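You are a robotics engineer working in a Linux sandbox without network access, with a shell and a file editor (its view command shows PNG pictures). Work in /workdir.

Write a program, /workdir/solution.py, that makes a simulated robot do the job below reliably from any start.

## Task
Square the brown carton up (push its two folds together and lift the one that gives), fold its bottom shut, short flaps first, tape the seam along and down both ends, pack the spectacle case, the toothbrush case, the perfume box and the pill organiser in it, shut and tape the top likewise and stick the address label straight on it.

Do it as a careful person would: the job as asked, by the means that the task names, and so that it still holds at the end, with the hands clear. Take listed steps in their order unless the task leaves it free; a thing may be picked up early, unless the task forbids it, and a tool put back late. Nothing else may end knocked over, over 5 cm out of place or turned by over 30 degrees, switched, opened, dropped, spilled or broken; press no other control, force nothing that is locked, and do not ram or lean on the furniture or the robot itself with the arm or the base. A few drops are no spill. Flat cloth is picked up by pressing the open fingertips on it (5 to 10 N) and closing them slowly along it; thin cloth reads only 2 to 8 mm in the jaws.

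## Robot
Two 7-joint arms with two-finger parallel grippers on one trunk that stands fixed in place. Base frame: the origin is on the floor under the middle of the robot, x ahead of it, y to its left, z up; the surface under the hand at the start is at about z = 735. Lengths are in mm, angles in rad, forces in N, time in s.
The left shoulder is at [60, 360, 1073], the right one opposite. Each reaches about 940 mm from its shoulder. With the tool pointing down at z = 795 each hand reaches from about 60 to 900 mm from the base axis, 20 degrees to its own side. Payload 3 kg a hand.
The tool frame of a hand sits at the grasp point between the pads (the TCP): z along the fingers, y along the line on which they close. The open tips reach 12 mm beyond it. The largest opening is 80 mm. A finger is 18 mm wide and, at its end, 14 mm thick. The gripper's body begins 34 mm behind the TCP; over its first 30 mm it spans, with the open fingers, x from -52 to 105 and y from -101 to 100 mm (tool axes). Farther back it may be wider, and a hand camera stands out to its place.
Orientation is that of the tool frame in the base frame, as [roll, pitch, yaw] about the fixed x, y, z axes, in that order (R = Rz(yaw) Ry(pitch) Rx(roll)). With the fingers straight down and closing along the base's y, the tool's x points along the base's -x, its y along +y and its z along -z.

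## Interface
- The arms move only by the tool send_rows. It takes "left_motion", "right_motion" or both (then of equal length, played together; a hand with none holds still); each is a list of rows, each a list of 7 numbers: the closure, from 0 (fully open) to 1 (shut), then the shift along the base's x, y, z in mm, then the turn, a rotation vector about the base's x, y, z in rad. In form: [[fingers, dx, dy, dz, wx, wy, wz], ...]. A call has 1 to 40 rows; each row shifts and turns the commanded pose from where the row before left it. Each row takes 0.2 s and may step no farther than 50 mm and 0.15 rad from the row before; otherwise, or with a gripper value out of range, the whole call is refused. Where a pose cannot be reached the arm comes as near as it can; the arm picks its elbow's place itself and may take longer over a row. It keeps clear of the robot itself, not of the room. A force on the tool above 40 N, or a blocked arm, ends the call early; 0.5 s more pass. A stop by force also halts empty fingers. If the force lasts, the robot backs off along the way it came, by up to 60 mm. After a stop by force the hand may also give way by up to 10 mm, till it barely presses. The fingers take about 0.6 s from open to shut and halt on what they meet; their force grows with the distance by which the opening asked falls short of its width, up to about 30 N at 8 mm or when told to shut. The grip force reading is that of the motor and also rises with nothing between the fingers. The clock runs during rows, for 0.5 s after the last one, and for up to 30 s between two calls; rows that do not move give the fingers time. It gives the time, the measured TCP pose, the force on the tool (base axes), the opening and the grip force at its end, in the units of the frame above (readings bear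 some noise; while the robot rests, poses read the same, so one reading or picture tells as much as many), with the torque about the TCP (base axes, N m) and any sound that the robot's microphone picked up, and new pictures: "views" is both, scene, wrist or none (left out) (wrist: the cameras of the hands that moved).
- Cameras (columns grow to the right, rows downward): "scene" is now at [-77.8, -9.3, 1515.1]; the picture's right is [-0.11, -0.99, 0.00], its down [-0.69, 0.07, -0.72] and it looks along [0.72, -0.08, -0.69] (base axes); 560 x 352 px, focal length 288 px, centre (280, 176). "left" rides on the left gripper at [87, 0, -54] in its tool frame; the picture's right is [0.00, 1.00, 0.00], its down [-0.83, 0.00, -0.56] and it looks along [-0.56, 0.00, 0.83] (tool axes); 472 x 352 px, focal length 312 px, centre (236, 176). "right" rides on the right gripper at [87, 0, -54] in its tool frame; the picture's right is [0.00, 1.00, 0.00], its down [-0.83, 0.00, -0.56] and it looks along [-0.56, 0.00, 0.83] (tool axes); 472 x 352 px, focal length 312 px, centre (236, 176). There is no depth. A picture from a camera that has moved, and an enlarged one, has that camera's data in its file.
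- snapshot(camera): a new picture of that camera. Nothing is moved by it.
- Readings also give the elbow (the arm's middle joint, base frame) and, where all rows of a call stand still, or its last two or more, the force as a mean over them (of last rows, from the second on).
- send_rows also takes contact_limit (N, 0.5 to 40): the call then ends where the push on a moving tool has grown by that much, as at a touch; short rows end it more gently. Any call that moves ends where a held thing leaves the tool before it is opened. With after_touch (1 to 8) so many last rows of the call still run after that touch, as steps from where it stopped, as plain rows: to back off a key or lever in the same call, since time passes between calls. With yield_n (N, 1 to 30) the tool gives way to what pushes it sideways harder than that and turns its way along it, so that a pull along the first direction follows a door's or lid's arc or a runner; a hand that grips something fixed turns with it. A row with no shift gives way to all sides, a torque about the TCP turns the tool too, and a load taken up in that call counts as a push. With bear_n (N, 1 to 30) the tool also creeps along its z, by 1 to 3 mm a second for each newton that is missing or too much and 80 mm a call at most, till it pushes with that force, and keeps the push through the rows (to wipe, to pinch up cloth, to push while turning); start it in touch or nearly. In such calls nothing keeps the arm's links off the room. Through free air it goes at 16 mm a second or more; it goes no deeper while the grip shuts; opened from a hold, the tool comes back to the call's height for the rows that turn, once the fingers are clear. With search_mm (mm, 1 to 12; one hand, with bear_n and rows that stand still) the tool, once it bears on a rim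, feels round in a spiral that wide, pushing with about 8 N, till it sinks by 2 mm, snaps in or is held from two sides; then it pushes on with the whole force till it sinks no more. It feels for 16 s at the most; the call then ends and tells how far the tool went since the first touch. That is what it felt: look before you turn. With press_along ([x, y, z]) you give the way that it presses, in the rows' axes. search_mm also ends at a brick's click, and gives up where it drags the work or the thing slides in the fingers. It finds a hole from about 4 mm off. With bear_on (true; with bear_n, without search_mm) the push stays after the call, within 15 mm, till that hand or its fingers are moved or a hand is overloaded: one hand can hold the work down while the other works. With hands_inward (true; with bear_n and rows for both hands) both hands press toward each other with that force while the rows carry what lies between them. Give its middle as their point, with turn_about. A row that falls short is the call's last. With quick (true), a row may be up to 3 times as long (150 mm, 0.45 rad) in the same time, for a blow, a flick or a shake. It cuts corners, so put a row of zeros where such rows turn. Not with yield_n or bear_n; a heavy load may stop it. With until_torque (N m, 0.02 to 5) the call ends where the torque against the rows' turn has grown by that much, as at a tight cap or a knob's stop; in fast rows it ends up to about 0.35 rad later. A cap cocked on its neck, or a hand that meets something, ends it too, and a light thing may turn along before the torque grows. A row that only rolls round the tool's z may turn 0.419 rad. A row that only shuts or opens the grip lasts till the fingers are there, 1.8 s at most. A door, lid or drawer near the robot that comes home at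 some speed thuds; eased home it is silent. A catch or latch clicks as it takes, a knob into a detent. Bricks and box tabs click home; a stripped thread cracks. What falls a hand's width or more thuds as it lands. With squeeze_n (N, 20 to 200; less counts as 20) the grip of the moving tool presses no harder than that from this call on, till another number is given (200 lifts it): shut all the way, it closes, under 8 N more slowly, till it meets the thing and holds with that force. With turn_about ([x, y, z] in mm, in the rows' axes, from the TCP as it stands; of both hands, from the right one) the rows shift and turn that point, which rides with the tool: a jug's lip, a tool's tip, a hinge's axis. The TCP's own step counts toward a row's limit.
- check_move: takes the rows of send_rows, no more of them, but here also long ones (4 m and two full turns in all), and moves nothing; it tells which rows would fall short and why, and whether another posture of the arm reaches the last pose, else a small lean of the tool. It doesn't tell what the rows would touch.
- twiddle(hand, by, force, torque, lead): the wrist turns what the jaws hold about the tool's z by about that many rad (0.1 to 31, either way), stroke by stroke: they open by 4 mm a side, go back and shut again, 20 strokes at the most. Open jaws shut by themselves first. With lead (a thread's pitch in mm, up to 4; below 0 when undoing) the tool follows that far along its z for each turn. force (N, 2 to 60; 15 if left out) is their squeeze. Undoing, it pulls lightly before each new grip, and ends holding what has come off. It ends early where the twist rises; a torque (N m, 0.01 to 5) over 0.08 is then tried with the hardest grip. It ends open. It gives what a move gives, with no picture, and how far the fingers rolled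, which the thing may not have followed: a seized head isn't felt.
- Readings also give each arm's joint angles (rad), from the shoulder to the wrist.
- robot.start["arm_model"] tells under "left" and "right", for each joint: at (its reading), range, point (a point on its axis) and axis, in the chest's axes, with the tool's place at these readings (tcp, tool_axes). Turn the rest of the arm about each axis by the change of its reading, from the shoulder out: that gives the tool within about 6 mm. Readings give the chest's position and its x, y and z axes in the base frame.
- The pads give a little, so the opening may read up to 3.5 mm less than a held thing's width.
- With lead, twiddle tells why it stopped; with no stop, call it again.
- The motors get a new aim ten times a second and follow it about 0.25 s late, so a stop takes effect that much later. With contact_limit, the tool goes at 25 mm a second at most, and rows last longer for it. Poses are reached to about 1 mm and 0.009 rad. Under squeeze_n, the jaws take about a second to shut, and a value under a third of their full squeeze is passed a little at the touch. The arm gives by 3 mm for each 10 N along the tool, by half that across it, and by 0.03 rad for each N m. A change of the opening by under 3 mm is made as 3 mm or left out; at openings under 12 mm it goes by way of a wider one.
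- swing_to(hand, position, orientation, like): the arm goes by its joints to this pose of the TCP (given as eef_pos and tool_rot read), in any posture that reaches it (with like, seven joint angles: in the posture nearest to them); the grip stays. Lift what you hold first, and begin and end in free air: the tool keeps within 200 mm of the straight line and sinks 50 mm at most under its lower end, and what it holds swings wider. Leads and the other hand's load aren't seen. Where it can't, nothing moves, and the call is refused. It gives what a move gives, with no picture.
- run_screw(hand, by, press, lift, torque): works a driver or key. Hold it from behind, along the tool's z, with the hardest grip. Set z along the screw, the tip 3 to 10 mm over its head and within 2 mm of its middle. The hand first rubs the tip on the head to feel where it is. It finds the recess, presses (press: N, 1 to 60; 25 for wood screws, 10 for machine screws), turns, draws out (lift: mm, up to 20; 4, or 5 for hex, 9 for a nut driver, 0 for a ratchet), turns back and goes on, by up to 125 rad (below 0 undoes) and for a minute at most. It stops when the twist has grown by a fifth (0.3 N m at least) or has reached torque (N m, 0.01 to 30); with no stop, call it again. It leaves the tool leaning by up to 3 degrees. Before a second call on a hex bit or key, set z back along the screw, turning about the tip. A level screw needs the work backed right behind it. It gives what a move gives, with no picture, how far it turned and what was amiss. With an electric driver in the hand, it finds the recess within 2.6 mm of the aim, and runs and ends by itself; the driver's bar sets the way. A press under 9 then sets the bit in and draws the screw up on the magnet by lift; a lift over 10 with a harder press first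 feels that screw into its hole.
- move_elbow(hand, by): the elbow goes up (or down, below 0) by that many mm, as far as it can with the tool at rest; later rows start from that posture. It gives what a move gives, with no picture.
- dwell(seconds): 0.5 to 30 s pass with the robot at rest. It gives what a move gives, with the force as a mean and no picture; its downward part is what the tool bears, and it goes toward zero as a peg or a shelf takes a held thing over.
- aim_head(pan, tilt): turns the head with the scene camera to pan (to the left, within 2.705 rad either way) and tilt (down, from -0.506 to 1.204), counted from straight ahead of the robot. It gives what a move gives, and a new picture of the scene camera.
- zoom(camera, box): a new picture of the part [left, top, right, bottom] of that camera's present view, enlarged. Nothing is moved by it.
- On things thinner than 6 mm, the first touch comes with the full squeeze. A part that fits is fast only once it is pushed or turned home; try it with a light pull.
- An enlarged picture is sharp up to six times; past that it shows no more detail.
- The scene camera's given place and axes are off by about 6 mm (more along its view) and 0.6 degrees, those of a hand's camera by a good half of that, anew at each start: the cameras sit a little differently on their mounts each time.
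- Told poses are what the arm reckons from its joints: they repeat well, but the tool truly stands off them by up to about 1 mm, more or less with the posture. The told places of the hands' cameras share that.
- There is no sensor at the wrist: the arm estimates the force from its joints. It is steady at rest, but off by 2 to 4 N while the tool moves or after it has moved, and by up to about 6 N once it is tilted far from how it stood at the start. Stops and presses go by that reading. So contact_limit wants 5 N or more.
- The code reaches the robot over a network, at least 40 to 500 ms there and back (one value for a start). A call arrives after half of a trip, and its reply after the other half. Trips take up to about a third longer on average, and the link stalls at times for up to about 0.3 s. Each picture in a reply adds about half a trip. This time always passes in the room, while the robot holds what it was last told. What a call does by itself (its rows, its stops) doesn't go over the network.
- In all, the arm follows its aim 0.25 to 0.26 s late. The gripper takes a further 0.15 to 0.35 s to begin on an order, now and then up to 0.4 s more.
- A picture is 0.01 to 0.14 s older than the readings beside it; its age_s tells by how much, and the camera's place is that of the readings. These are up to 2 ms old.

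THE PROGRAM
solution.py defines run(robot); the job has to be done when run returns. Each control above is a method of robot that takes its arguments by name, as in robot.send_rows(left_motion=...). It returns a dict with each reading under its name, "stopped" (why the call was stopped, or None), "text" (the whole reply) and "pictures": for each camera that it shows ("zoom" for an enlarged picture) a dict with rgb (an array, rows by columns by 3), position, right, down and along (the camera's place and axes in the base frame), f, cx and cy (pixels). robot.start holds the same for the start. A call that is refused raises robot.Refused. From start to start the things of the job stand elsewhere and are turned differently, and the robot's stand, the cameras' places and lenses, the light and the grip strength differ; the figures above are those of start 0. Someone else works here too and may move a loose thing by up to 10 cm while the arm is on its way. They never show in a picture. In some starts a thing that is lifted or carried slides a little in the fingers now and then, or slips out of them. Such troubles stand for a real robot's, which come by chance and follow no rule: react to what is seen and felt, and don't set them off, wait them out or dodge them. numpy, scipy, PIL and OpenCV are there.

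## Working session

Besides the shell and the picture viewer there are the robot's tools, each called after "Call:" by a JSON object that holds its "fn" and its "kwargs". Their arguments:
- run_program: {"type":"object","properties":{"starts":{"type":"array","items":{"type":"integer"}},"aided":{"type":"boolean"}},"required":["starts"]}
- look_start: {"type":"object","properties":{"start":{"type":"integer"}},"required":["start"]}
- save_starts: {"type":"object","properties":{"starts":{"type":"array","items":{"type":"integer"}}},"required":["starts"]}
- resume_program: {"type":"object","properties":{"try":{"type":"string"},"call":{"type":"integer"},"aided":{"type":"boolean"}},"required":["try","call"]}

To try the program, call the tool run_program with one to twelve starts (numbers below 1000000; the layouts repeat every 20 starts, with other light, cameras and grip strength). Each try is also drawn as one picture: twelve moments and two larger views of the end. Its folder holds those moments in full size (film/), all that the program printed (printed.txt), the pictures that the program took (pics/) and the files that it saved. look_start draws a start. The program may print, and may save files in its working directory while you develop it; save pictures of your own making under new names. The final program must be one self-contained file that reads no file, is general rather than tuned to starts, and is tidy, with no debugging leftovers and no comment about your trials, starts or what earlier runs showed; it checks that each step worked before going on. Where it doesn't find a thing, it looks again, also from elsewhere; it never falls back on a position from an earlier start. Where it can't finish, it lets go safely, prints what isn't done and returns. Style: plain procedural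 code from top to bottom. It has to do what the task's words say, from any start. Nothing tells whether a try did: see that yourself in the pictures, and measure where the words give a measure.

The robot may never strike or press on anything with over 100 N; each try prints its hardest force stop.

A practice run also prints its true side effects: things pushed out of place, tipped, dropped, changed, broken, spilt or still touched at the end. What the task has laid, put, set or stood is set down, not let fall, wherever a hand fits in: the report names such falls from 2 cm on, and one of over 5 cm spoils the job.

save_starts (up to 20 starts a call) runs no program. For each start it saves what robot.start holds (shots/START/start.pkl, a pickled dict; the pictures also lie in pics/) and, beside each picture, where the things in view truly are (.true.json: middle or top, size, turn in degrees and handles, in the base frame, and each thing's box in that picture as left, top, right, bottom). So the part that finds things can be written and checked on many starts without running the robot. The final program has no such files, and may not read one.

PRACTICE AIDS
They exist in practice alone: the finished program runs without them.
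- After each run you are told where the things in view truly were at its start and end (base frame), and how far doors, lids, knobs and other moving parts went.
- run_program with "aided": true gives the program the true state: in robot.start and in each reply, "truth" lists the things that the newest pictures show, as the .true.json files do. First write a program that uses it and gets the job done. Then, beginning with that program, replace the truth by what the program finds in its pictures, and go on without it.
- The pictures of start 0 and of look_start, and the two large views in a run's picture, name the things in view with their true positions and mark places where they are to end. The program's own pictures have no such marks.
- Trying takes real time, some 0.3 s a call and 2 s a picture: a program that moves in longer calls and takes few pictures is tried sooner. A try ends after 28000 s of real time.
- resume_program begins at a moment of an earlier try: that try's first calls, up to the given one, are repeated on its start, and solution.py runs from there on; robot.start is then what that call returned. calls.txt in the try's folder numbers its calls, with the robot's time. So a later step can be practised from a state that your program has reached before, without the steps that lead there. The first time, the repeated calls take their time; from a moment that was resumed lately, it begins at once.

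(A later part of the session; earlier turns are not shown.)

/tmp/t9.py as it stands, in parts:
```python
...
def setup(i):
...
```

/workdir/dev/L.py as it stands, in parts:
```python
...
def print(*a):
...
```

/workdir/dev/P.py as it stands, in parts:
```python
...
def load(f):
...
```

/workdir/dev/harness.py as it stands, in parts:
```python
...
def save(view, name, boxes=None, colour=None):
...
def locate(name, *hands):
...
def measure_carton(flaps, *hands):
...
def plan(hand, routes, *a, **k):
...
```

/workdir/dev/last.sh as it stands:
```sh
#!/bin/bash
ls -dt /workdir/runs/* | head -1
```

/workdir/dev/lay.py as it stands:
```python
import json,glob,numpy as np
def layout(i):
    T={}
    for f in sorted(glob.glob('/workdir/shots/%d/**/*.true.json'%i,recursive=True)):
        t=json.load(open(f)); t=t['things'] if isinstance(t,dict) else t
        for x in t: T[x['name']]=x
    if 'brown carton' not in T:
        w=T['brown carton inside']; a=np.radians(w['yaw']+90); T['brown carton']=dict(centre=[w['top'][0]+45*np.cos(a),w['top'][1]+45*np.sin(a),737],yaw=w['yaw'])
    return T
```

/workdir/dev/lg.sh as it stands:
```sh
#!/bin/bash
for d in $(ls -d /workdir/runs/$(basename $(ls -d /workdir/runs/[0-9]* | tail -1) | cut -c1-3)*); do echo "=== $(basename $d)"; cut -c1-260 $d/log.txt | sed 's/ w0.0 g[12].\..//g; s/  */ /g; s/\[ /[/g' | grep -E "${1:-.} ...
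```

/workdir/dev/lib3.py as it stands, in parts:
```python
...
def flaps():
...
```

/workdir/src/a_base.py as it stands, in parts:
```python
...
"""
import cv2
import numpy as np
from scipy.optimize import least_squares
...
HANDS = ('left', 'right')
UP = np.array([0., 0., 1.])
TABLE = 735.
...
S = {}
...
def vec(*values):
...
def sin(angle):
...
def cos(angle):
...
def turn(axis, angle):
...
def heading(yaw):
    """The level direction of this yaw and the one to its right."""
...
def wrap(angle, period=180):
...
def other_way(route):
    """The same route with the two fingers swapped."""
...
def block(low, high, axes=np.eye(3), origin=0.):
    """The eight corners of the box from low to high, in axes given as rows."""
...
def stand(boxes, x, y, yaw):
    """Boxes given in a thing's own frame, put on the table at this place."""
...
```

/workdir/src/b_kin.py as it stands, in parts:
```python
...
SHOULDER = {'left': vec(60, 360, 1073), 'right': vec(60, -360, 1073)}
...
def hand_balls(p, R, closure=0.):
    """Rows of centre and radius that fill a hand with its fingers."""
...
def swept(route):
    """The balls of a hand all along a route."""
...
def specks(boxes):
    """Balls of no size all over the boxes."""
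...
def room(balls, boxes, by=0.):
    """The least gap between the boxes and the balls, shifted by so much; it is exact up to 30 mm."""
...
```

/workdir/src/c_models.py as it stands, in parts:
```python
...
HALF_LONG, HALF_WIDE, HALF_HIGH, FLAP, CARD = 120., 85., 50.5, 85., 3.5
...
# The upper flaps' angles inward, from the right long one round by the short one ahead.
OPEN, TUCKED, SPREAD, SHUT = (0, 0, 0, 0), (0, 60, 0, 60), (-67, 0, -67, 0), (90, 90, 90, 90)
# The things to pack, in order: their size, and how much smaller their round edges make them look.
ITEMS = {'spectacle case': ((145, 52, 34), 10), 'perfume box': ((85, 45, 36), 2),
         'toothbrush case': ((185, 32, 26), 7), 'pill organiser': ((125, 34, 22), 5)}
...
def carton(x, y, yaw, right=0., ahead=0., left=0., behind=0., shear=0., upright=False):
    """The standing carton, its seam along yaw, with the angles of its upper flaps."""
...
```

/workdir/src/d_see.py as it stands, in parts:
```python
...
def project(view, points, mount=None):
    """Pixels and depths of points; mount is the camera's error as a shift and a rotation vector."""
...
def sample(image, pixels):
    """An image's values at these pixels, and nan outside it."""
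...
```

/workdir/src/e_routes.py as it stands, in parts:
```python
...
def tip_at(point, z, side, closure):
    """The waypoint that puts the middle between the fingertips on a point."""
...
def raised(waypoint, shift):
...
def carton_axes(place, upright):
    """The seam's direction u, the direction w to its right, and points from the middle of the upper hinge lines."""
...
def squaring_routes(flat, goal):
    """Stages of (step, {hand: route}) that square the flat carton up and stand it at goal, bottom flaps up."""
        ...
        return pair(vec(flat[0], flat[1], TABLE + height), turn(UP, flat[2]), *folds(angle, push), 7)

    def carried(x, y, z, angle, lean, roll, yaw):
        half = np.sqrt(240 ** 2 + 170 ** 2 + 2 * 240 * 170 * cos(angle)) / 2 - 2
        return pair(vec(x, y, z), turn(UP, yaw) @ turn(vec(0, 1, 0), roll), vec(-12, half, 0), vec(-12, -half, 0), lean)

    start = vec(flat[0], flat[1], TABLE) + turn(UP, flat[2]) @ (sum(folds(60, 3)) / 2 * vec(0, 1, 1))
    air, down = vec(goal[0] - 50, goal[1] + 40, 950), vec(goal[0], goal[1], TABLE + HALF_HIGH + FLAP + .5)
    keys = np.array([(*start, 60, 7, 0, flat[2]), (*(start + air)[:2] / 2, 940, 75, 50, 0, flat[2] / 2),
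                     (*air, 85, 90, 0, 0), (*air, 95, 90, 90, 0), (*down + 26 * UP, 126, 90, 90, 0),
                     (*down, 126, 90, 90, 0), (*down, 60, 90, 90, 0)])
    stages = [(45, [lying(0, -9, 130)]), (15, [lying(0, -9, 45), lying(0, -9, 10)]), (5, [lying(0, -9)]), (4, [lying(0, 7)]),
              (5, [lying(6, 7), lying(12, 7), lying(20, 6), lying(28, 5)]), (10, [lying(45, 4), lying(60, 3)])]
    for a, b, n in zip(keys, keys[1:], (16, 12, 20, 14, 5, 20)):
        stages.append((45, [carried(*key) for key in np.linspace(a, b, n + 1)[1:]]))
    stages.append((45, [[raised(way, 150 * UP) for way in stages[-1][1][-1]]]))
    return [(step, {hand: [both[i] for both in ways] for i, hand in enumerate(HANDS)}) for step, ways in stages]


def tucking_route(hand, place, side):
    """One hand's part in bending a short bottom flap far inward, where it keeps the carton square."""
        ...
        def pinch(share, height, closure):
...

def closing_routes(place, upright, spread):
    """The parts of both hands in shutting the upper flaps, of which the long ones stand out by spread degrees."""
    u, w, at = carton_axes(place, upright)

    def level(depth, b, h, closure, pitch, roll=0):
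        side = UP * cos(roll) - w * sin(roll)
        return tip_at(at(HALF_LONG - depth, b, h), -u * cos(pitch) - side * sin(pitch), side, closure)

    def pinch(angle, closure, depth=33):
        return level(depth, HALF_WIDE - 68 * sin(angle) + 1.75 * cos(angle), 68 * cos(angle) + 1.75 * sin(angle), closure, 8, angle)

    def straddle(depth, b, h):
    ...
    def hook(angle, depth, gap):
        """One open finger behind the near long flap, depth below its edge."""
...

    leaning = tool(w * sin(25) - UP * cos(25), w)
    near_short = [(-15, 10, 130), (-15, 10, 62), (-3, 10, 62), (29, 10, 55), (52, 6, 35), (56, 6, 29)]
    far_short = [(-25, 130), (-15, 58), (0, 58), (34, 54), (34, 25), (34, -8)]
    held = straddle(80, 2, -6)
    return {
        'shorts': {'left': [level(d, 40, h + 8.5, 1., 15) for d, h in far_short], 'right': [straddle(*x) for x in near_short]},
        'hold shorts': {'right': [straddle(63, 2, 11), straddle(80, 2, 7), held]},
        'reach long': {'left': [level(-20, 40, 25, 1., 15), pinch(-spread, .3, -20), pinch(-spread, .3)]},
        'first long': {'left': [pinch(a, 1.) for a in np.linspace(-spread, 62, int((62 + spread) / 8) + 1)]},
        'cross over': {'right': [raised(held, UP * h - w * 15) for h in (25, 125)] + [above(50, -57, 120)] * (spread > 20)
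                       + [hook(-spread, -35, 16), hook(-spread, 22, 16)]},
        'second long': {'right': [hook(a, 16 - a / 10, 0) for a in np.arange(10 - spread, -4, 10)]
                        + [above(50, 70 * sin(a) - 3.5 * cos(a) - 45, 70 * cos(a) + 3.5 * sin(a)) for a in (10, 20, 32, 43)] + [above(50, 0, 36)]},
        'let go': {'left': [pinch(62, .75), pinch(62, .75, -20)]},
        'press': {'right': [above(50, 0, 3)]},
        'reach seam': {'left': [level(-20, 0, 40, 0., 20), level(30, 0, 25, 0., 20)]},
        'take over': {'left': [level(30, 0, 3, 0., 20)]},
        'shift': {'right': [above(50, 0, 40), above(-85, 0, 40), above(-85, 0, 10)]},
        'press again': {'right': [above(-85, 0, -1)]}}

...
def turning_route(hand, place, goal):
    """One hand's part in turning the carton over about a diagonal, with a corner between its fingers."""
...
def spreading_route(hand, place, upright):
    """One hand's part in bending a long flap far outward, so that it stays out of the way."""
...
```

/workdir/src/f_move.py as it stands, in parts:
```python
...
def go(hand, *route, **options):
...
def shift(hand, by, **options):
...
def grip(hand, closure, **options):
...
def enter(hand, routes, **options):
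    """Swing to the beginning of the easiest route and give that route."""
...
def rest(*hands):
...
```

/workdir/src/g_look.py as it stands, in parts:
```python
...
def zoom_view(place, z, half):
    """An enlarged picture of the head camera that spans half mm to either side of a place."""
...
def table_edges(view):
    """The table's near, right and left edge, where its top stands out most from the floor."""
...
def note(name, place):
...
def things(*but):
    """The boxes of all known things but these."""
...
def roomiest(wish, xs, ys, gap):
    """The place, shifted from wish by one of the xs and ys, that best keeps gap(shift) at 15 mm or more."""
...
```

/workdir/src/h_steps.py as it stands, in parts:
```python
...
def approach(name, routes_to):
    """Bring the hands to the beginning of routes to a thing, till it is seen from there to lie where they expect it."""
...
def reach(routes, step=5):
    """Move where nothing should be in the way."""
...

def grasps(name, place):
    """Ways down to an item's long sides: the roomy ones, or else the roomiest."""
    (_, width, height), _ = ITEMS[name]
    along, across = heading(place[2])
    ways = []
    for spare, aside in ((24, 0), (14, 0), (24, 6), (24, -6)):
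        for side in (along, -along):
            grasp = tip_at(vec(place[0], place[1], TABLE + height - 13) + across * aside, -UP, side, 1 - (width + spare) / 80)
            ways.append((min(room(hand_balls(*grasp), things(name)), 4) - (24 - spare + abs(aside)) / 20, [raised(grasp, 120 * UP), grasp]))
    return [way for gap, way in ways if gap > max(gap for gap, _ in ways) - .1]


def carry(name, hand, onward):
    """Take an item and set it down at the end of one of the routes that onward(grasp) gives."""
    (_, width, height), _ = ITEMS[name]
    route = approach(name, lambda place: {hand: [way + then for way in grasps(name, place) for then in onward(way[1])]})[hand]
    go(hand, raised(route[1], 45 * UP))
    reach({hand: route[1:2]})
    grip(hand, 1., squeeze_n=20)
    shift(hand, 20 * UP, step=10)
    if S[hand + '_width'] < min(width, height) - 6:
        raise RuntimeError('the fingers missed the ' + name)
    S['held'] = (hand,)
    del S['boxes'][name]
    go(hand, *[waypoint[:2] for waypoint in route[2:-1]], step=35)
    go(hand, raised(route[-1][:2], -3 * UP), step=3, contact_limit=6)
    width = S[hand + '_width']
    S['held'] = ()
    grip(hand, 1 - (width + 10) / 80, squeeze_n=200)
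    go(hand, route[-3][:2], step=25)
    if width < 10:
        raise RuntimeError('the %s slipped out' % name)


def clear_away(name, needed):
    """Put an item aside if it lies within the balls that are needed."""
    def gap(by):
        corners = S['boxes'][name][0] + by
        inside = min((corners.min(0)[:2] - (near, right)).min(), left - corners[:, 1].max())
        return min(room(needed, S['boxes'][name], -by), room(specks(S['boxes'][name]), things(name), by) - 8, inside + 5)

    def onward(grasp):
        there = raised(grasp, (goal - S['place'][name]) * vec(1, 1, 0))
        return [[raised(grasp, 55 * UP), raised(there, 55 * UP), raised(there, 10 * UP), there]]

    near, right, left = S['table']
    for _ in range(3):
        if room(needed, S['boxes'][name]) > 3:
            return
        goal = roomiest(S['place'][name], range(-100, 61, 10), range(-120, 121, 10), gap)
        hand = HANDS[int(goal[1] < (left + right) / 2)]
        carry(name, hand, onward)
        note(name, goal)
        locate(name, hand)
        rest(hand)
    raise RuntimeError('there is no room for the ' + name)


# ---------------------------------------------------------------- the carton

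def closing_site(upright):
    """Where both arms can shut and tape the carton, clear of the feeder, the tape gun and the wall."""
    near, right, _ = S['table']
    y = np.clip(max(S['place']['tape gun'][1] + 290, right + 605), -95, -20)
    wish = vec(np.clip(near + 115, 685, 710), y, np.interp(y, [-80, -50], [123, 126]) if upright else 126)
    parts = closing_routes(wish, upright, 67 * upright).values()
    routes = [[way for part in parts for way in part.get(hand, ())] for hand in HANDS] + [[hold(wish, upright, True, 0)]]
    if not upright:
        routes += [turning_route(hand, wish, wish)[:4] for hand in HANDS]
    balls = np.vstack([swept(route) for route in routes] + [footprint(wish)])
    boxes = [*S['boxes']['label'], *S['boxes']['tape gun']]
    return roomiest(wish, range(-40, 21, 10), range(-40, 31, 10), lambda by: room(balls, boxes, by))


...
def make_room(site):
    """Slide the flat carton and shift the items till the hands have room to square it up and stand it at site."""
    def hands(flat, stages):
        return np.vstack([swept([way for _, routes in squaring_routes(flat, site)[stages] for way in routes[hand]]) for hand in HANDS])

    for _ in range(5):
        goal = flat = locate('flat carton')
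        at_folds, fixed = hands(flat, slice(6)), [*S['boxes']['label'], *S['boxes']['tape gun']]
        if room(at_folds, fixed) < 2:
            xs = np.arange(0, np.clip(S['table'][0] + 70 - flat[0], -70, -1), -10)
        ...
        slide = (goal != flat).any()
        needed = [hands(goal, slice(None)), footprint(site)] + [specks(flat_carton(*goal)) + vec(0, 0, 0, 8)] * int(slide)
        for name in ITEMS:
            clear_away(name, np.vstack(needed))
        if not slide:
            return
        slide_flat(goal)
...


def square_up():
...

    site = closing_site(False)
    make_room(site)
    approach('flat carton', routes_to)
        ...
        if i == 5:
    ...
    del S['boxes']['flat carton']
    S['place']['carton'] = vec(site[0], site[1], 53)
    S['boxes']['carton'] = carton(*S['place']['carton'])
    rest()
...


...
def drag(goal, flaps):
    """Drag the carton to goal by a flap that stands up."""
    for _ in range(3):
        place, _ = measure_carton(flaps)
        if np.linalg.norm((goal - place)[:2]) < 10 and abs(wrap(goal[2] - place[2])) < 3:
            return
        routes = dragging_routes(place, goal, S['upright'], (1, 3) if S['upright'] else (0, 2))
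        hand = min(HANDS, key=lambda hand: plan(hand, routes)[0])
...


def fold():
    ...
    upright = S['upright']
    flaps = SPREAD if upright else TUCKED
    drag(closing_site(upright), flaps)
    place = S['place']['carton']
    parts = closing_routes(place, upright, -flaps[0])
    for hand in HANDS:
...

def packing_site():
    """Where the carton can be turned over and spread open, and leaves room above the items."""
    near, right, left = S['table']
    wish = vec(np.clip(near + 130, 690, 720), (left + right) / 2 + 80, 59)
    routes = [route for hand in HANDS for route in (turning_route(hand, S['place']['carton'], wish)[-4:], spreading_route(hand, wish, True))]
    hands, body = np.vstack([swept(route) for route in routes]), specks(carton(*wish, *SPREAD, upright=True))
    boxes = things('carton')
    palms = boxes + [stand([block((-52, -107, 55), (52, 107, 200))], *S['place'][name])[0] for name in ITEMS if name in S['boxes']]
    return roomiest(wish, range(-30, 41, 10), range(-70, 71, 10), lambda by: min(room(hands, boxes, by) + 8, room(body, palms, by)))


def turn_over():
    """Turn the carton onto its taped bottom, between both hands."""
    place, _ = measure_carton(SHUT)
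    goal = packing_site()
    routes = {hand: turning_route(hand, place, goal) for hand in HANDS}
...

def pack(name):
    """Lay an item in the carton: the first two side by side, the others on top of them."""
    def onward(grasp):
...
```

```bash
cd /workdir; dev/lg.sh
```

```text
=== 075_start0
[141] ## tape
[145] tape gun ('right',) [798.7 -430.2 -79.6] err [0.7 -1.2 0.4] [0.67, 0.67]
[149] hub 51879 0.000 true tcp [57.7 0.3 4. ] dir [94.3 17.1 0.7] grip 30.2 F [-1.5, 0.2, 2.5]
[154] hub 51629 0.027 true tcp [58.9 0.6 4. ] dir [93.3 17.9 0.6] grip 29.9 F [-1.1, -1.6, -4.0]
[161] hub 50393 0.041 true tcp [57.6 -0.2 4.1] dir [93.8 16.8 -0.1] grip 30.4 F [-0.7, -1.5, 0.0]
[168] hub 50803 0.062 true tcp [57.6 -2.3 5.1] dir [93.2 15.2 1. ] grip 29.9 F [-4.6, 3.2, -3.1]
[170] hub 50513 0.057 true tcp [57.4 -2.2 5.2] dir [93.8 15.6 1.3] grip 29.4 F [-0.8, -1.0, -3.4]
[175] hub 50563 0.031 true tcp [55.3 0.1 3.5] dir [92.5 16.5 -0.3] grip 29.8 F [0.8, 0.8, -4.6]
[181] tape gun ('right',) [799.1 -432.2 -79. ] err [1.1 -1.2 1. ] [0.67, 0.67]
[184] carton [686.6 -87.4 128.8 92.8 90. 90.5 90. 0.8] err [-0.8 -0. -0.2] [0.85] 
[184] == mark 5 t=341
[184] ## tails
[188] plan right 9.2 [0.1 1. 0.1 0.5 -0.1 1.7 -2.1]
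[192] == mark 6 t=356
[192] ## turn
[193] carton [686.4 -87.6 128.8 85.5 90. 90.1 90. 0.8] err [-1. -0.2 -0.2] [0.86] 
[208] carton [688.6 -101.6 58.8 0.1 1.1 -1.9 0.3 -1. ] err [-2. 0.7 -0.2] [0.94] 
[208] == mark 7 t=395
[208] ## spread
[209] carton [688.6 -101.6 58.8 0.1 1.1 -1.9 0.3 -1. ] err [-2. 0.7 -0.2] [0.94] 
[211] plan right 10.1 [0.3 0.6 0.1 1.4 -0. 1.2 0.9]
[218] carton [687.7 -102.3 58.3 -58.6 0.6 -59.3 1.2 -1.1] err [-3.7 -0.3 0.3] [0.93] 
[218] == mark 8 t=421
```

```bash
cd /workdir; d=$(dev/last.sh); python3 -c "
from PIL import Image
Image.open('$d/tails0.png').resize((846,315)).save('/tmp/tl.png')"; ls $d/pics | tail -22 | grep png | tr '\n' ' '; python3 dev/mont.py 2 1 $d/f193_0.png $d/f218_0.png /tmp/tl.png
```

```text
207_right.png 213_right.png 219_zoom.png 220_right.png 223_zoom.png 226_left.png 231_right.png 233_zoom.png 250_zoom.png 251_zoom.png 261_zoom.png 
```

View /workdir/m.png

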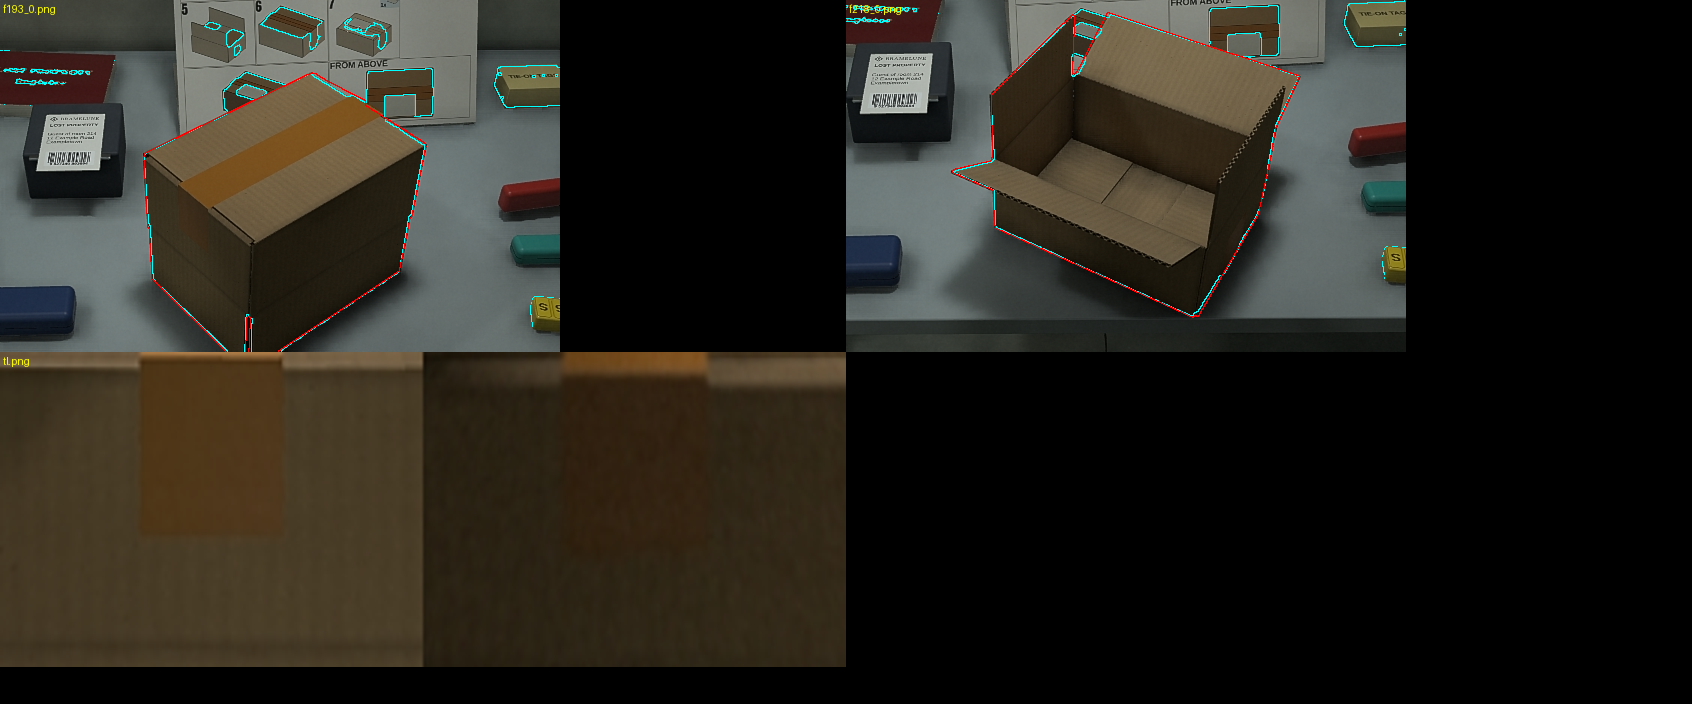

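```bash
cd /workdir; python3 - <<'E'
s=open('src/e_routes.py').read()
s=s.replace('''def closing_routes(place, upright, spread):
    """The parts of both hands in shutting the upper flaps, of which the long ones stand out by spread degrees."""
    u, w, at = carton_axes(place, upright)
''','''def closing_routes(place, upright, flaps):
    """The parts of both hands in shutting the upper flaps, which stand at these angles."""
    u, w, at = carton_axes(place, upright)
    far, near = flaps[0], flaps[2]
''')
s=s.replace("pinch(-spread, .3, -20), pinch(-spread, .3)]","pinch(far, .3, -20), pinch(far, .3)]").replace("np.linspace(-spread, 62, int((62 + spread) / 8) + 1)","np.linspace(far, 62, int((62 - far) / 8) + 1)")
s=s.replace("* (spread > 20)","* int(near < -20)").replace("[hook(-spread, -35, 16), hook(-spread, 22, 16)]","[hook(near, -35, 16), hook(near, 22, 16)]").replace("np.arange(10 - spread, -4, 10)","np.arange(near + 10, -4, 10)")
open('src/e_routes.py','w').write(s)
s=open('src/h_steps.py').read()
s=s.replace("closing_routes(wish, upright, 67 * upright)","closing_routes(wish, upright, SPREAD if upright else TUCKED)")
s=s.replace("""    flaps = SPREAD if upright else TUCKED
    drag(closing_site(upright), flaps)
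    place = S['place']['carton']
    parts = closing_routes(place, upright, -flaps[0])""","""    place, flaps = drag(closing_site(upright), SPREAD if upright else TUCKED)
    parts = closing_routes(place, upright, flaps)""")
s=s.replace("""        place, _ = measure_carton(flaps)
        if np.linalg.norm((goal - place)[:2]) < 10 and abs(wrap(goal[2] - place[2])) < 3:
            return
""","""        place, angles = measure_carton(flaps)
        if np.linalg.norm((goal - place)[:2]) < 10 and abs(wrap(goal[2] - place[2])) < 3:
            return place, angles
""").replace("""        rest(hand)
    measure_carton(flaps)
""","""        rest(hand)
    raise RuntimeError('the carton does not follow the hand')
""")
s=s.replace("""    for _ in range(3):
        place, angles""","""    for _ in range(4):
        place, angles""")
open('src/h_steps.py','w').write(s)
s=open('src/c_models.py').read()
s=s.replace("(-67, 0, -67, 0)","(-64, 0, -64, 0)")
open('src/c_models.py','w').write(s)
E
cat > /tmp/x1.py <<'E'
def extra_step():
    save(zoom_view((930, -130), 790, 110), 'board1'); save(zoom_view((1000, -130), 870, 260), 'board2'); save(zoom_view(S['place']['label'], 800, 110), 'feeder')
E
python3 dev/build.py 075 8 8 15 /tmp/x1.py
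```

```text
resume 075_start0 call 218
```

Call:
{"fn": "resume_program", "kwargs": {"try": "075_start0", "call": 218, "aided": true}}

```text
start 0: the program ran to its end; ended at 454 s after 15 calls; force stops 0; side effects: none; picture: runs/076_start0/film.png
truly, at the start (base frame, mm): brown carton middle [703.0, -30.0, 737.0], turned -99.0 degrees; spectacle case middle [616.0, 215.0, 752.0], turned -89.0 degrees; brown carton inside top [659.0, -24.0, 823.0], turned -99.0 degrees; toothbrush case middle [669.0, -424.0, 748.0], turned -88.0 degrees; perfume box middle [706.0, 298.0, 753.0], turned -166.0 degrees; pill organiser middle [606.0, -430.0, 746.0], turned 81.0 degrees; address label middle [848.0, 165.0, 810.0], turned -89.0 degrees; brown carton back bottom flap middle [585.0, -184.0, 747.0], turned to 0.0 degrees (shut 90.0, open 0.0); brown carton back wall middle [678.0, -198.0, 747.0], turned to 178.0 degrees (shut 90.0, open 0.0); brown carton back top flap middle [770.0, -212.0, 747.0], turned to 0.0 degrees (shut 90.0, open 0.0); brown carton front bottom flap middle [610.0, -16.0, 737.0], turned to 0.0 degrees (shut 90.0, open 0.0); brown carton left bottom flap middle [619.0, 18.0, 744.0], turned to 0.0 degrees (shut 90.0, open 0.0); label feeder middle [874.0, 165.0, 772.0], turned -89.0 degrees; brown carton left wall middle [708.0, 4.0, 744.0], turned to 2.0 degrees (shut 90.0, open 0.0); brown carton front top flap middle [796.0, -44.0, 737.0], turned to 0.0 degrees (shut 90.0, open 0.0); brown carton left top flap middle [797.0, -9.0, 744.0], turned to 0.0 degrees (shut 90.0, open 0.0)
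truly, at the end (base frame, mm): brown carton middle [762.0, -147.0, 787.0], turned -122.0 degrees; spectacle case middle [731.0, -117.0, 759.0], turned 57.0 degrees; brown carton inside top [688.0, -101.0, 743.0], turned -122.0 degrees; toothbrush case middle [716.0, -464.0, 748.0], turned -89.0 degrees; perfume box middle [706.0, 298.0, 753.0], turned -166.0 degrees; pill organiser middle [606.0, -430.0, 746.0], turned 81.0 degrees; address label middle [848.0, 165.0, 810.0], turned -89.0 degrees
truly, parts that move: brown carton back bottom flap turns from 90 (shut) to 0 (open) degrees: 0 at the start, 0 to 90.3 on the way, 90.2 at the end; brown carton back wall turns from 90 (shut) to 0 (open) degrees: 178 at the start, 90.2 to 178 on the way, 90.2 at the end; brown carton back top flap turns from 90 (shut) to 0 (open) degrees: 0 at the start, -59.6 to 0 on the way, -59.5 at the end; brown carton front bottom flap turns from 90 (shut) to 0 (open) degrees: 0 at the start, 0 to 90.3 on the way, 90.2 at the end; brown carton left bottom flap turns from 90 (shut) to 0 (open) degrees: 0 at the start, 0 to 90 on the way, 89.9 at the end; brown carton left wall turns from 90 (shut) to 0 (open) degrees: 2 at the start, 2 to 89.9 on the way, 89.8 at the end; brown carton front top flap turns from 90 (shut) to 0 (open) degrees: 0 at the start, -62.6 to 0.3 on the way, -62.4 at the end; brown carton left top flap turns from 90 (shut) to 0 (open) degrees: 0 at the start, 0 to 0 on the way, -0 at the end
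```

```bash
cd /workdir; dev/lg.sh
```

```text
=== 076_start0
[218] ## spectacle case
[219] carton [687.8 -102.7 58.3 -58.9 0.5 -59.1 1. -1.1] err [-3.6 -0.6 0.3] [0.93] 
[223] spectacle case ('left',) [613. 215.7 91.4] err [-3. 0.7 0.4] [0.76, 0.76]
[232] == mark 9 t=454
[232] ## perfume box
[233] carton [684.6 -101. 58.1 -58.6 0.4 -59.1 1.1 -1.1] err [-3.9 0. 0.1] [0.93] 
[233] plan left 2802.3 [-1. 1.4 1.5 1.7 -1.4 1.5 1. ]
[233] FAILED RuntimeError('out of the reach of the left arm') [('<lambda>', 1345), ('pack', 1332), ('carry', 1001), ('approach', 973), ('enter', 807)]
[233] l p[433.2 360.1 1330.2] F[2.2 -3. 0.9] w61.6 g0.1 r p[433.8 -360.2 1329.2] F[0.2 0.3 1.2] 3.35 times; it has an f, cx and cy of its own
```

```bash
cd /workdir; cat > /tmp/t10.py <<'E'
__name__='x'; exec(open('/tmp/t9.py').read())
from multiprocessing import Pool
setup(0)
def job(a):
    x,y,psi=a; C=vec(x,y,psi); S['boxes']={'carton':carton(*C,*SPREAD,upright=True)}; u,w,at=carton_axes(C,True); out=[]
    for i,hand in enumerate(('left','left','right','right')):
        lane, lean = (38, -42)[i % 2], (20, 12)[i // 2]; depth = (42 + (HALF_WIDE - abs(lane)) * sin(lean)) / cos(lean); R=[]
        for way in(u,-u):
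            d=tip_at(at(0, lane, -depth) - 10 * way, w * np.sign(lane) * sin(lean) - UP * cos(lean), way, 1.); R.append([raised(d,(990-d[0][2])*UP),d])
        out.append(plan(hand,R)[0])
    out+=[plan(h,[r,other_way(r)])[0] for h in HANDS for r in [spreading_route(h,C,True)]]
    S['boxes']={}
    out+=[plan(h,[turning_route(h,vec(685,-80,128),C)])[0] for h in HANDS]
    return ' '.join('%2d'%min(c,99) for c in out)
with Pool(2) as P:
    for x in(650,680,710):
        print(x,' | '.join(P.map(job,[(x,y,59) for y in(-110,-70,-30,10)])))
def job2(a):
    C=vec(*a); S['boxes']={'carton':carton(*C)}
    return ' '.join('%2d'%min(plan(h,[tucking_route(h,C,s)])[0],99) for s in(1,-1) for h in HANDS)
with Pool(2) as P:
    for x in(660,685,710): print(x,' | '.join(P.map(job2,[(x,y,53) for y in(-100,-80,-50,-20)])))
E
python3 /tmp/t10.py
```

```text
Traceback (most recent call last):
  File "/tmp/t10.py", line 17, in <module>
    print(x,' | '.join(P.map(job,[(x,y,59) for y in(-110,-70,-30,10)])))
                       ~~~~~^^^^^^^^^^^^^^^^^^^^^^^^^^^^^^^^^^^^^^^^^^
_pickle.PicklingError: Can't pickle <function job at 0x7f06a8d6ae80>: import of module 'x' failed
```

```bash
cd /workdir; sed -i "s/^from multiprocessing import Pool/from multiprocessing import Pool; __name__='__main__'/" /tmp/t10.py; OMP_NUM_THREADS=1 python3 /tmp/t10.py
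```

```text
650  4  3  0  0  0  0  1  1 |  4  0  0  0  0  0  1  1 |  4  0  0  0  0  0  1  1 |  3  0  0  0  0  0  1  1
680  4 99  0  0  0  0  1  1 |  4  4  0  0  0  0  1  1 |  4  0  0  0  0  0  1  1 |  4  0  0  0  0  0  1  1
710  4 99  0  0  0  0  2  1 |  4 99  0  0  0  0  1  1 |  3 99  0  0  0  3  1  1 |  4  0  0  0  0 99  1  1
660 12 11 99 10 | 12 11 99 11 | 12 11 99 11 | 12 11 11 11
685 12 11 99 11 | 12 11 99 11 | 12 11 99 11 | 12 11 99 11
710 99 11 99 11 | 99 11 99 11 | 99 11 99 11 | 12 11 99 11
```

```bash
cd /workdir; python3 - <<'E'
s=open('src/e_routes.py').read()
s=s.replace("""    keys = np.array([(*start, 60, 7, 0, flat[2]), (*(start + air)[:2] / 2, 940, 75, 50, 0, flat[2] / 2),
                     (*air, 85, 90, 0, 0), (*air, 95, 90, 90, 0), (*down + 26 * UP, 126, 90, 90, 0),
                     (*down, 126, 90, 90, 0), (*down, 60, 90, 90, 0)])""","""    yaw = goal[2] - 53
    keys = np.array([(*start, 60, 7, 0, flat[2]), (*(start + air)[:2] / 2, 940, 75, 50, 0, flat[2] / 2),
                     (*air, 85, 90, 0, 0), (*air, 95, 90, 90, 0), (*down + 26 * UP, 126, 90, 90, yaw),
                     (*down, 126, 90, 90, yaw), (*down, 60, 90, 90, yaw)])""")
open('src/e_routes.py','w').write(s)
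E
cat > /tmp/t10.py <<'E'
__name__='x'; exec(open('/tmp/t9.py').read())
from multiprocessing import Pool; __name__='__main__'
def job(a):
    i,psi=a; setup(i); C=closing_site(False); C[2]=psi; St=squaring_routes(S['place']['flat carton'],C)
    out=[plan(h,[[w for _,r in St for w in r[h]]])[0] for h in HANDS]
    g=[room(swept([w for _,r in St[6:] for w in r[h]]),things('flat carton')) for h in HANDS]
    S['boxes']['carton']=carton(*C); C=C+vec(10,-10,0)
    return ' '.join('%2d'%min(c,99) for c in out)+' room %3d %3d tuck '%tuple(g)+' '.join('%2d'%min(plan(h,[tucking_route(h,C,1)])[0],99) for h in HANDS)
with Pool(2) as P:
    for i in (0,1,2,6,7,10,12,14,16,18): print('%2d'%i,' | '.join(P.map(job,[(i,p) for p in(53,61,67,73)])))
E
OMP_NUM_THREADS=1 python3 /tmp/t10.py
```

```text
 0  0  0 room  20  15 tuck 99 10 |  0  0 room   7  22 tuck 13  9 |  0  0 room   7  21 tuck 14  9 |  0  0 room   7   8 tuck 14  8
 1  0  0 room   7  18 tuck 13 11 |  0  0 room   7  15 tuck 14  9 |  0  0 room   8  15 tuck 14  8 |  0  0 room  21  14 tuck 15  8
 2  0  0 room   7  19 tuck 99 10 |  0  0 room   7  23 tuck 14  9 |  0  0 room  17  15 tuck 14  8 |  0 87 room  30  15 tuck 15  8
 6  0  0 room   7  30 tuck 99 10 |  0  0 room   7  22 tuck 14  9 |  0  0 room  12  26 tuck 14  8 |  0 87 room  29  30 tuck 15  8
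 7  0  0 room  10  30 tuck 99 10 |  0  0 room  30  30 tuck 13  9 |  0  0 room  30  30 tuck 14  9 |  0  0 room  30   9 tuck 14  8
10  0  0 room   5  17 tuck 99 10 |  0  0 room  17  15 tuck 14  9 |  0  0 room  30  17 tuck 14  8 |  0 86 room  30  30 tuck 15  8
12  0  0 room  30  17 tuck 13 10 |  0  0 room  17  30 tuck 14  9 |  0  0 room  18  30 tuck 14  8 |  0  0 room  30  16 tuck 15  8
14  0  0 room  10  15 tuck 99 10 |  0  0 room  22  30 tuck 13  9 |  0  0 room  25  30 tuck 14  9 |  0  0 room  30  27 tuck 14  8
16  0  0 room  15  15 tuck 13 11 |  0  0 room   7  15 tuck 14  9 |  0  0 room   7  23 tuck 14  8 |  0  0 room  11  11 tuck 15  8
18  0  0 room   8  17 tuck 99 10 |  0  0 room   8  15 tuck 14  9 |  0  0 room   9  16 tuck 14  8 |  0 88 room  13  29 tuck 15  8
```

```bash
cd /workdir; python3 - <<'E'
s=open('src/h_steps.py').read()
s=s.replace("""    site = closing_site(False)
    make_room""","""    site = vec(*closing_site(False)[:2], 64)
    make_room""")
s=s.replace("""    S['place']['carton'] = vec(site[0], site[1], 53)
    S['boxes']['carton'] = carton(*S['place']['carton'])""","""    S['place']['carton'], S['boxes']['carton'] = site, carton(*site)""")
i=s.index('def packing_site'); j=s.index('def turn_over')
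s=s[:i]+'''def packing_site():
    """Where the carton can be turned over and spread open within the left arm's reach, and leaves room above the items."""
    def gap(by):
        return min(room(hands, boxes, by) + 8, room(body, palms, by), 755 - np.linalg.norm((wish + by - SHOULDER['left'])[:2]))

    _, right, left = S['table']
    wish = vec(675, min((left + right) / 2 + 110, -10), 59)
    routes = [route for hand in HANDS for route in (turning_route(hand, S['place']['carton'], wish)[-4:], spreading_route(hand, wish, True))]
    hands, body = np.vstack([swept(route) for route in routes]), specks(carton(*wish, *SPREAD, upright=True))
    boxes = things('carton')
    palms = boxes + [stand([block((-52, -107, 55), (52, 107, 200))], *S['place'][name])[0] for name in ITEMS if name in S['boxes']]
    return roomiest(wish, range(-30, 21, 10), range(-70, 31, 10), gap)


'''+s[j:]
open('src/h_steps.py','w').write(s)
E
cat > /tmp/t11.py <<'E'
__name__='x'; exec(open('/tmp/t9.py').read())
from multiprocessing import Pool; __name__='__main__'
import io,contextlib
def job(i):
    global carry,locate
    setup(i); A=vec(*closing_site(False)[:2],64)
    def slide(g): note('flat carton',g)
    globals()['slide_flat']=slide; globals()['carry']=lambda *a:None
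    make_room(A); del S['boxes']['flat carton']; A[2]=128; S['place']['carton']=A; B=packing_site(); S['boxes']={k:v for k,v in S['boxes'].items()}
    o='%2d %s flip room %s'%(i,B,[int(room(swept(turning_route(h,A,B)),things())) for h in HANDS]); o+=' %s'%[int(plan(h,[turning_route(h,A,B)])[0]) for h in HANDS]
    o+=' body %d'%room(specks(carton(*B,*SPREAD,upright=True)),things()); S['upright']=True; S['place']['carton']=B; S['boxes']['carton']=carton(*B,*SPREAD,upright=True)
    globals()['measure_carton']=lambda *a:(B,None); L=[]
    def carry(name,hand,onward):
        G=grasps(name,S['place'][name]); c,q,r=plan(hand,[w+t for w in G for t in onward(w[1])]); L.append('%s:%d/%d'%(hand[0],min(c,99),room(swept(r[:3]),things(name)) if r else -99)); del S['boxes'][name]
    for n in ITEMS: pack(n)
    return o+' '+' '.join(L)
with Pool(2) as P: print('\n'.join(P.map(job,range(20))))
E
OMP_NUM_THREADS=1 python3 /tmp/t11.py
```

```text
 0 [665. -62.  59.] flip room [11, 20] [1, 1] body 30 l:4/30 l:0/30 r:0/17 r:0/30
 1 [675. -10.  59.] flip room [7, 17] [1, 1] body 30 l:3/30 l:0/-4 r:0/8 r:0/30
 2 [675. -21.  59.] flip room [7, 30] [2, 1] body 30 l:4/30 l:0/4 r:0/14 r:0/30
 3 [675. -10.  59.] flip room [8, 17] [1, 1] body 30 l:4/26 l:0/17 r:0/14 r:0/30
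 4 [675. -10.  59.] flip room [18, 17] [1, 2] body 30 l:4/30 l:0/30 r:0/5 r:0/30
 5 [675. -10.  59.] flip room [23, 30] [1, 1] body 30 l:4/18 l:0/-7 r:0/30 r:0/30
 6 [675. -21.  59.] flip room [8, 30] [2, 1] body 28 l:4/30 l:0/5 r:0/20 r:0/30
 7 [645. -92.  59.] flip room [7, 30] [1, 1] body 30 l:3/27 l:0/13 r:0/16 r:0/30
 8 [665. -62.  59.] flip room [30, 20] [1, 1] body 30 l:4/30 l:0/30 r:0/18 r:0/30
 9 [675. -10.  59.] flip room [19, 17] [1, 1] body 30 l:4/17 l:0/-11 r:0/14 r:0/30
10 [675. -21.  59.] flip room [8, 19] [2, 1] body 30 l:4/30 l:0/30 r:0/9 r:0/30
11 [675. -10.  59.] flip room [11, 17] [1, 1] body 30 l:3/0 l:0/27 r:0/4 r:0/30
12 [645. -10.  59.] flip room [10, 30] [1, 2] body 30 l:4/12 l:0/-5 r:0/9 r:0/30
13 [ 645. -112.   59.] flip room [14, 30] [1, 1] body 25 l:4/5 l:1/0 r:19/6 r:4/30
14 [655. -72.  59.] flip room [9, 30] [1, 1] body 30 l:4/10 l:0/-4 r:0/30 r:0/30
15 [665. -62.  59.] flip room [30, 30] [1, 1] body 30 l:3/30 l:80/12 r:0/11 r:0/11
16 [675. -10.  59.] flip room [11, 17] [1, 1] body 30 l:4/8 l:0/-6 r:0/30 r:1/30
17 [675. -10.  59.] flip room [25, 18] [1, 2] body 30 l:3/30 l:0/30 r:0/27 r:0/30
18 [645. -61.  59.] flip room [8, 17] [2, 1] body 30 l:3/30 l:0/30 r:0/30 r:0/30
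19 [ 645. -102.   59.] flip room [7, 30] [1, 1] body 24 l:4/30 l:0/30 r:0/14 r:0/30
```

```bash
cd /workdir; python3 - <<'E'
s=open('src/h_steps.py').read()
i=s.index('def grasps'); j=s.index('# ---------------------------------------------------------------- the carton')
s=s[:i]+'''def grasps(name, place):
    """Ways down to an item's long sides: the plain ones where they have room, or else the roomiest."""
    (_, width, height), _ = ITEMS[name]
    along, across = heading(place[2])
    ways = []
    for spare, aside, roll in product((24, 14), (0, 5, -5), (0, 10, -10)):
        for side in (along, -along):
            point = vec(place[0], place[1], TABLE + height - 13) + across * aside
            grasp = tip_at(point, turn(along, roll) @ -UP, side, 1 - (width + spare) / 80)
            merit = min(room(hand_balls(*grasp), things(name)), 4) - (24 - spare + abs(aside) + 2 * abs(roll)) / 20
            if spare > 2 * abs(aside) + 8:
                ways.append((merit, [raised(grasp, 120 * UP), grasp]))
    return [way for merit, way in ways if merit > max(merit for merit, _ in ways) - .2]


def take(name):
    """Lift an item a little with the hand on its side of the table. Gives that hand and its pose at the grasp."""
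    (_, width, height), _ = ITEMS[name]
    hand = HANDS[int(S['place'][name][1] < -60)]
    grasp = approach(name, lambda place: {hand: grasps(name, place)})[hand][1]
    go(hand, raised(grasp, 45 * UP))
    reach({hand: [grasp]})
    grip(hand, 1., squeeze_n=20)
    S['held'] = (hand,)
    shift(hand, 55 * UP, step=12)
    if S[hand + '_width'] < min(width, height) - 6:
        raise RuntimeError('the fingers missed the ' + name)
    del S['boxes'][name]
    return hand, grasp[:2]


def set_down(hand, there):
    """Lower what a hand holds till it touches or is there, let it go and go up again."""
    above = S['aim'][hand]
    go(hand, raised(there, 25 * UP), step=25)
    go(hand, raised(there, -3 * UP), step=3, contact_limit=6)
    S['held'] = ()
    grip(hand, 1 - (S[hand + '_width'] + 10) / 80, squeeze_n=200)
    go(hand, above, step=25)


def clear_away(name, needed):
    """Put an item aside if it lies within the balls that are needed."""
    def gap(by):
        corners = S['boxes'][name][0] + by
        inside = min((corners.min(0)[:2] - (near, right)).min(), left - corners[:, 1].max())
        return min(room(needed, S['boxes'][name], -by), room(specks(S['boxes'][name]), things(name), by) - 8, inside + 5)

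    near, right, left = S['table']
    for _ in range(3):
        if room(needed, S['boxes'][name]) > 3:
            return
        goal = roomiest(S['place'][name], range(-100, 61, 10), range(-120, 121, 10), gap)
        hand, grasp = take(name)
        by = (goal - S['place'][name]) * vec(1, 1, 0)
        shift(hand, by, step=25)
        set_down(hand, raised(grasp, by))
        note(name, goal)
        shift(hand, 65 * UP)
        locate(name, hand)
        rest(hand)
    raise RuntimeError('there is no room for the ' + name)


'''+s[j:]
i=s.index('def pack(name)')
s=s[:i]+'''def drops(name, place):
    """Ways down into the carton for an item: the first two lie side by side, the others on top of them."""
    index = list(ITEMS).index(name)
    lane, lean = (38, -42)[index % 2], (20, 12)[index // 2]
    depth = (42 + (HALF_WIDE - abs(lane)) * sin(lean)) / cos(lean)
    u, w, at = carton_axes(place, True)
    ends = [tip_at(at(0, lane, -depth) - 10 * side, w * np.sign(lane) * sin(lean) - UP * cos(lean), side, 1.) for side in (u, -u)]
    return [[raised(end, 200 * UP), end] for end in ends]


def pack(name):
    place, _ = measure_carton(SPREAD)
    hand, _ = take(name)
    shift(hand, 170 * UP)
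    set_down(hand, enter(hand, drops(name, place))[1])
    rest(hand)


'''
open('src/h_steps.py','w').write(s)
s=open('src/a_base.py').read()
s=s.replace("import cv2\n","from itertools import product\n\nimport cv2\n")
open('src/a_base.py','w').write(s)
s=open('/tmp/t11.py').read()
s=s.replace("globals()['carry']=lambda *a:None","globals().update(take=lambda n:('left',(vec(0,0,0),0)),shift=lambda *a,**k:0,set_down=lambda *a:0)")
i=s.index("    globals()['measure_carton']"); j=s.index("    return o+")
s=s[:i]+"""    L=[]
    for name in ITEMS:
        hand = HANDS[int(S['place'][name][1] < -60)]; c,q,r=plan(hand,[w+[raised(w[1],225*UP)] for w in grasps(name,S['place'][name])]); L.append('%s:%d/%d/%d/%d'%(hand[0],min(c,99),room(swept(r),things(name)) if r else -99,r and np.degrees(np.arccos(-r[0][1][2,2])),min(99,plan(hand,drops(name,B))[0]))); del S['boxes'][name]
"""+s[j:]
open('/tmp/t11.py','w').write(s)
E
OMP_NUM_THREADS=1 python3 /tmp/t11.py | cut -c1-3,50-
```

```text
 0 y 30 l:0/30/0/4 l:0/30/0/0 r:0/17/0/0 r:0/30/0/0
 1  30 l:0/30/0/3 l:0/8/9/0 r:0/8/0/0 r:0/30/0/0
 2  30 l:0/30/0/3 l:0/4/0/0 r:0/14/0/0 r:0/30/0/0
 3  30 l:0/26/0/3 l:0/17/0/0 r:0/14/0/0 r:0/30/0/0
 4 y 30 l:0/30/0/3 l:0/30/0/0 r:0/4/0/0 r:1/30/0/0
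 5 y 30 l:0/18/0/3 l:0/4/9/0 r:0/30/0/0 r:0/30/0/0
 6  28 l:0/30/0/3 l:0/5/0/0 r:0/20/0/0 r:0/30/0/0
 7  30 l:0/27/0/4 l:0/13/0/0 r:0/16/0/0 r:0/30/0/0
 8 y 30 l:0/30/0/4 l:0/30/0/0 r:0/18/0/0 r:0/30/0/0
 9 y 30 l:0/30/0/3 l:0/-1/9/0 r:0/14/0/0 r:0/30/0/0
10  30 l:0/30/0/3 l:0/30/0/0 r:0/9/0/0 r:0/30/0/0
11 y 30 l:0/3/9/3 l:0/27/0/0 r:0/3/0/0 r:0/30/0/0
12 y 30 l:0/12/0/3 l:0/7/9/0 r:0/9/0/0 r:0/30/0/0
13 body 25 l:2/5/0/4 l:0/10/9/1 r:19/5/0/0 r:4/30/0/0
14  30 l:0/10/0/4 l:0/5/9/0 r:0/30/0/0 r:0/30/0/0
15 y 30 l:0/30/0/4 l:90/12/0/0 r:0/11/0/0 r:1/11/0/0
16 y 30 l:0/8/0/3 l:0/5/9/0 r:0/30/0/0 r:1/30/0/0
17 y 30 l:0/30/0/3 l:0/30/0/0 r:0/27/0/0 r:0/30/0/0
18  30 l:0/30/0/4 l:0/30/0/0 r:0/30/0/0 r:0/30/0/0
19 ody 24 l:0/30/0/4 l:0/30/0/0 r:0/14/0/0 r:0/30/0/0
```

```bash
cd /workdir; cat > /tmp/t12.py <<'E'
__name__='x'; exec(open('/tmp/t9.py').read())
np.set_printoptions(precision=2)
for i in range(20):
    setup(i); print(i,*[S['place'][n].round().astype(int) for n in ('flat carton',*ITEMS,'label')])
setup(15); n='perfume box'
for w in grasps(n,S['place'][n]):
    for r in (w,w+[raised(w[1],225*UP)]): print(plan('left',[r])[:2])
E
python3 /tmp/t12.py | tr -s ' '
```

```text
0 [ 690 -114 -9] [616 215 -89] [ 706 298 -166] [ 669 -424 -88] [ 606 -430 81] [848 165 1]
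1 [701 -32 8] [638 292 -79] [745 278 81] [ 706 -333 -93] [ 620 -339 113] [872 321 -18]
2 [717 -69 13] [678 262 -82] [797 283 127] [ 794 -379 -77] [ 706 -405 109] [898 250 1]
3 [737 -32 0] [622 313 -88] [723 221 -14] [ 692 -372 -92] [ 617 -357 -93] [837 313 0]
4 [704 -24 -1] [610 357 -79] [ 723 288 -150] [ 692 -372 -92] [ 628 -419 -95] [882 314 6]
5 [660 -27 1] [626 357 -88] [719 303 -91] [ 686 -412 80] [ 605 -299 -81] [820 357 -19]
6 [722 -96 14] [ 710 220 -112] [ 781 355 -163] [ 742 -467 -99] [ 658 -460 71] [888 249 10]
7 [ 737 -132 0] [641 293 -9] [734 127 114] [ 705 -534 -80] [ 622 -515 -107] [837 213 0]
8 [ 751 -107 1] [754 335 -20] [ 745 177 -102] [ 756 -414 -89] [ 652 -378 -102] [908 299 17]
9 [737 -32 0] [595 297 -89] [735 301 102] [ 692 -372 -92] [ 617 -357 -93] [837 313 0]
10 [ 698 -102 5] [685 354 160] [740 189 49] [ 740 -427 -84] [ 671 -442 -92] [901 306 -6]
11 [685 -34 3] [734 364 178] [ 700 249 -137] [ 699 -358 -94] [ 641 -369 -93] [870 265 12]
12 [732 -29 -5] [617 334 74] [715 367 70] [ 646 -363 -89] [ 583 -393 -78] [808 271 -9]
13 [ 737 -232 0] [622 113 -88] [723 136 121] [ 694 -624 -83] [ 632 -601 93] [837 113 0]
14 [ 709 -113 -3] [615 276 95] [703 228 -72] [ 673 -465 -82] [ 591 -396 77] [814 200 -3]
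15 [ 751 -124 5] [770 271 172] [840 164 66] [ 809 -458 -89] [ 714 -547 -65] [947 223 18]
16 [737 -32 0] [622 313 -88] [729 304 129] [ 692 -372 -92] [ 603 -428 126] [837 313 0]
17 [693 -45 15] [600 315 -87] [745 358 -38] [ 694 -362 -98] [ 601 -351 -98] [886 332 -2]
18 [705 -61 14] [ 659 221 -175] [638 381 96] [ 705 -421 69] [ 597 -389 -77] [840 323 -14]
19 [ 714 -160 -6] [617 146 -92] [752 290 -64] [ 732 -461 -107] [ 619 -421 76] [878 208 -16]
(np.float64(28.766104211452024), array([-0.01, 1.32, 0.85, 0.58, -0.83, 1.42, -1.57]))
(np.float64(90.05169146624999), array([ 0.14, 1.2 , 0.28, 0.63, -0.27, 1.33, -1.68]))
(np.float64(28.766104211455534), array([-0.01, 1.32, 0.85, 0.58, -0.83, 1.42, 1.57]))
(np.float64(90.01879278497009), array([ 0.14, 1.2 , 0.28, 0.63, -0.27, 1.33, 1.47]))
```

```bash
cd /workdir; cat > /tmp/t13.py <<'E'
__name__='x'; exec(open('/tmp/t9.py').read())
import pickle
from PIL import Image
S['mount']={'scene':np.zeros(6)}; ims=[]
for i in range(20):
    P=pickle.load(open('/workdir/shots/%d/start.pkl'%i,'rb'))['pictures']['scene']; v=dict(P,camera='scene',axes=np.array([P[k] for k in('right','down','along')]))
    print(i,np.array(table_edges(v)),end='; ')
    if i in(13,15,18,19):
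        X,Y=np.mgrid[1250:400:-3,650:-950:-3]; im=np.nan_to_num(sample(v['rgb'],project(v,np.stack([X,Y,0*X+735.],-1))[0])).astype(np.uint8); im[(X%100<3)&(Y%50<6)]=(255,0,0); ims.append(im)
Image.fromarray(np.vstack([np.hstack(ims[:2]),np.hstack(ims[2:])])).save('/workdir/m.png')
E
python3 /tmp/t13.py
```

```text
0 [ 556. -740.  388.]; 1 [ 548. -644.  468.]; 2 [ 588. -676.  424.]; 3 [ 552. -628.  488.]; 4 [ 536. -636.  460.]; 5 [ 552. -644.  472.]; 6 [ 612. -700.  424.]; 7 [ 568. -496.  364.]; 8 [ 596. -676.  420.]; 9 [ 556. -620.  496.]; 10 [ 596. -692.  416.]; 11 [ 536. -624.  468.]; 12 [ 528. -620.  464.]; 13 [ 536. -660.  252.]; 14 [ 552. -736.  380.]; 15 [ 652. -708.  384.]; 16 [ 548. -632.  480.]; 17 [ 552. -628.  496.]; 18 [ 548. -636.  460.]; 19 [ 524. -732.  356.]; 
```

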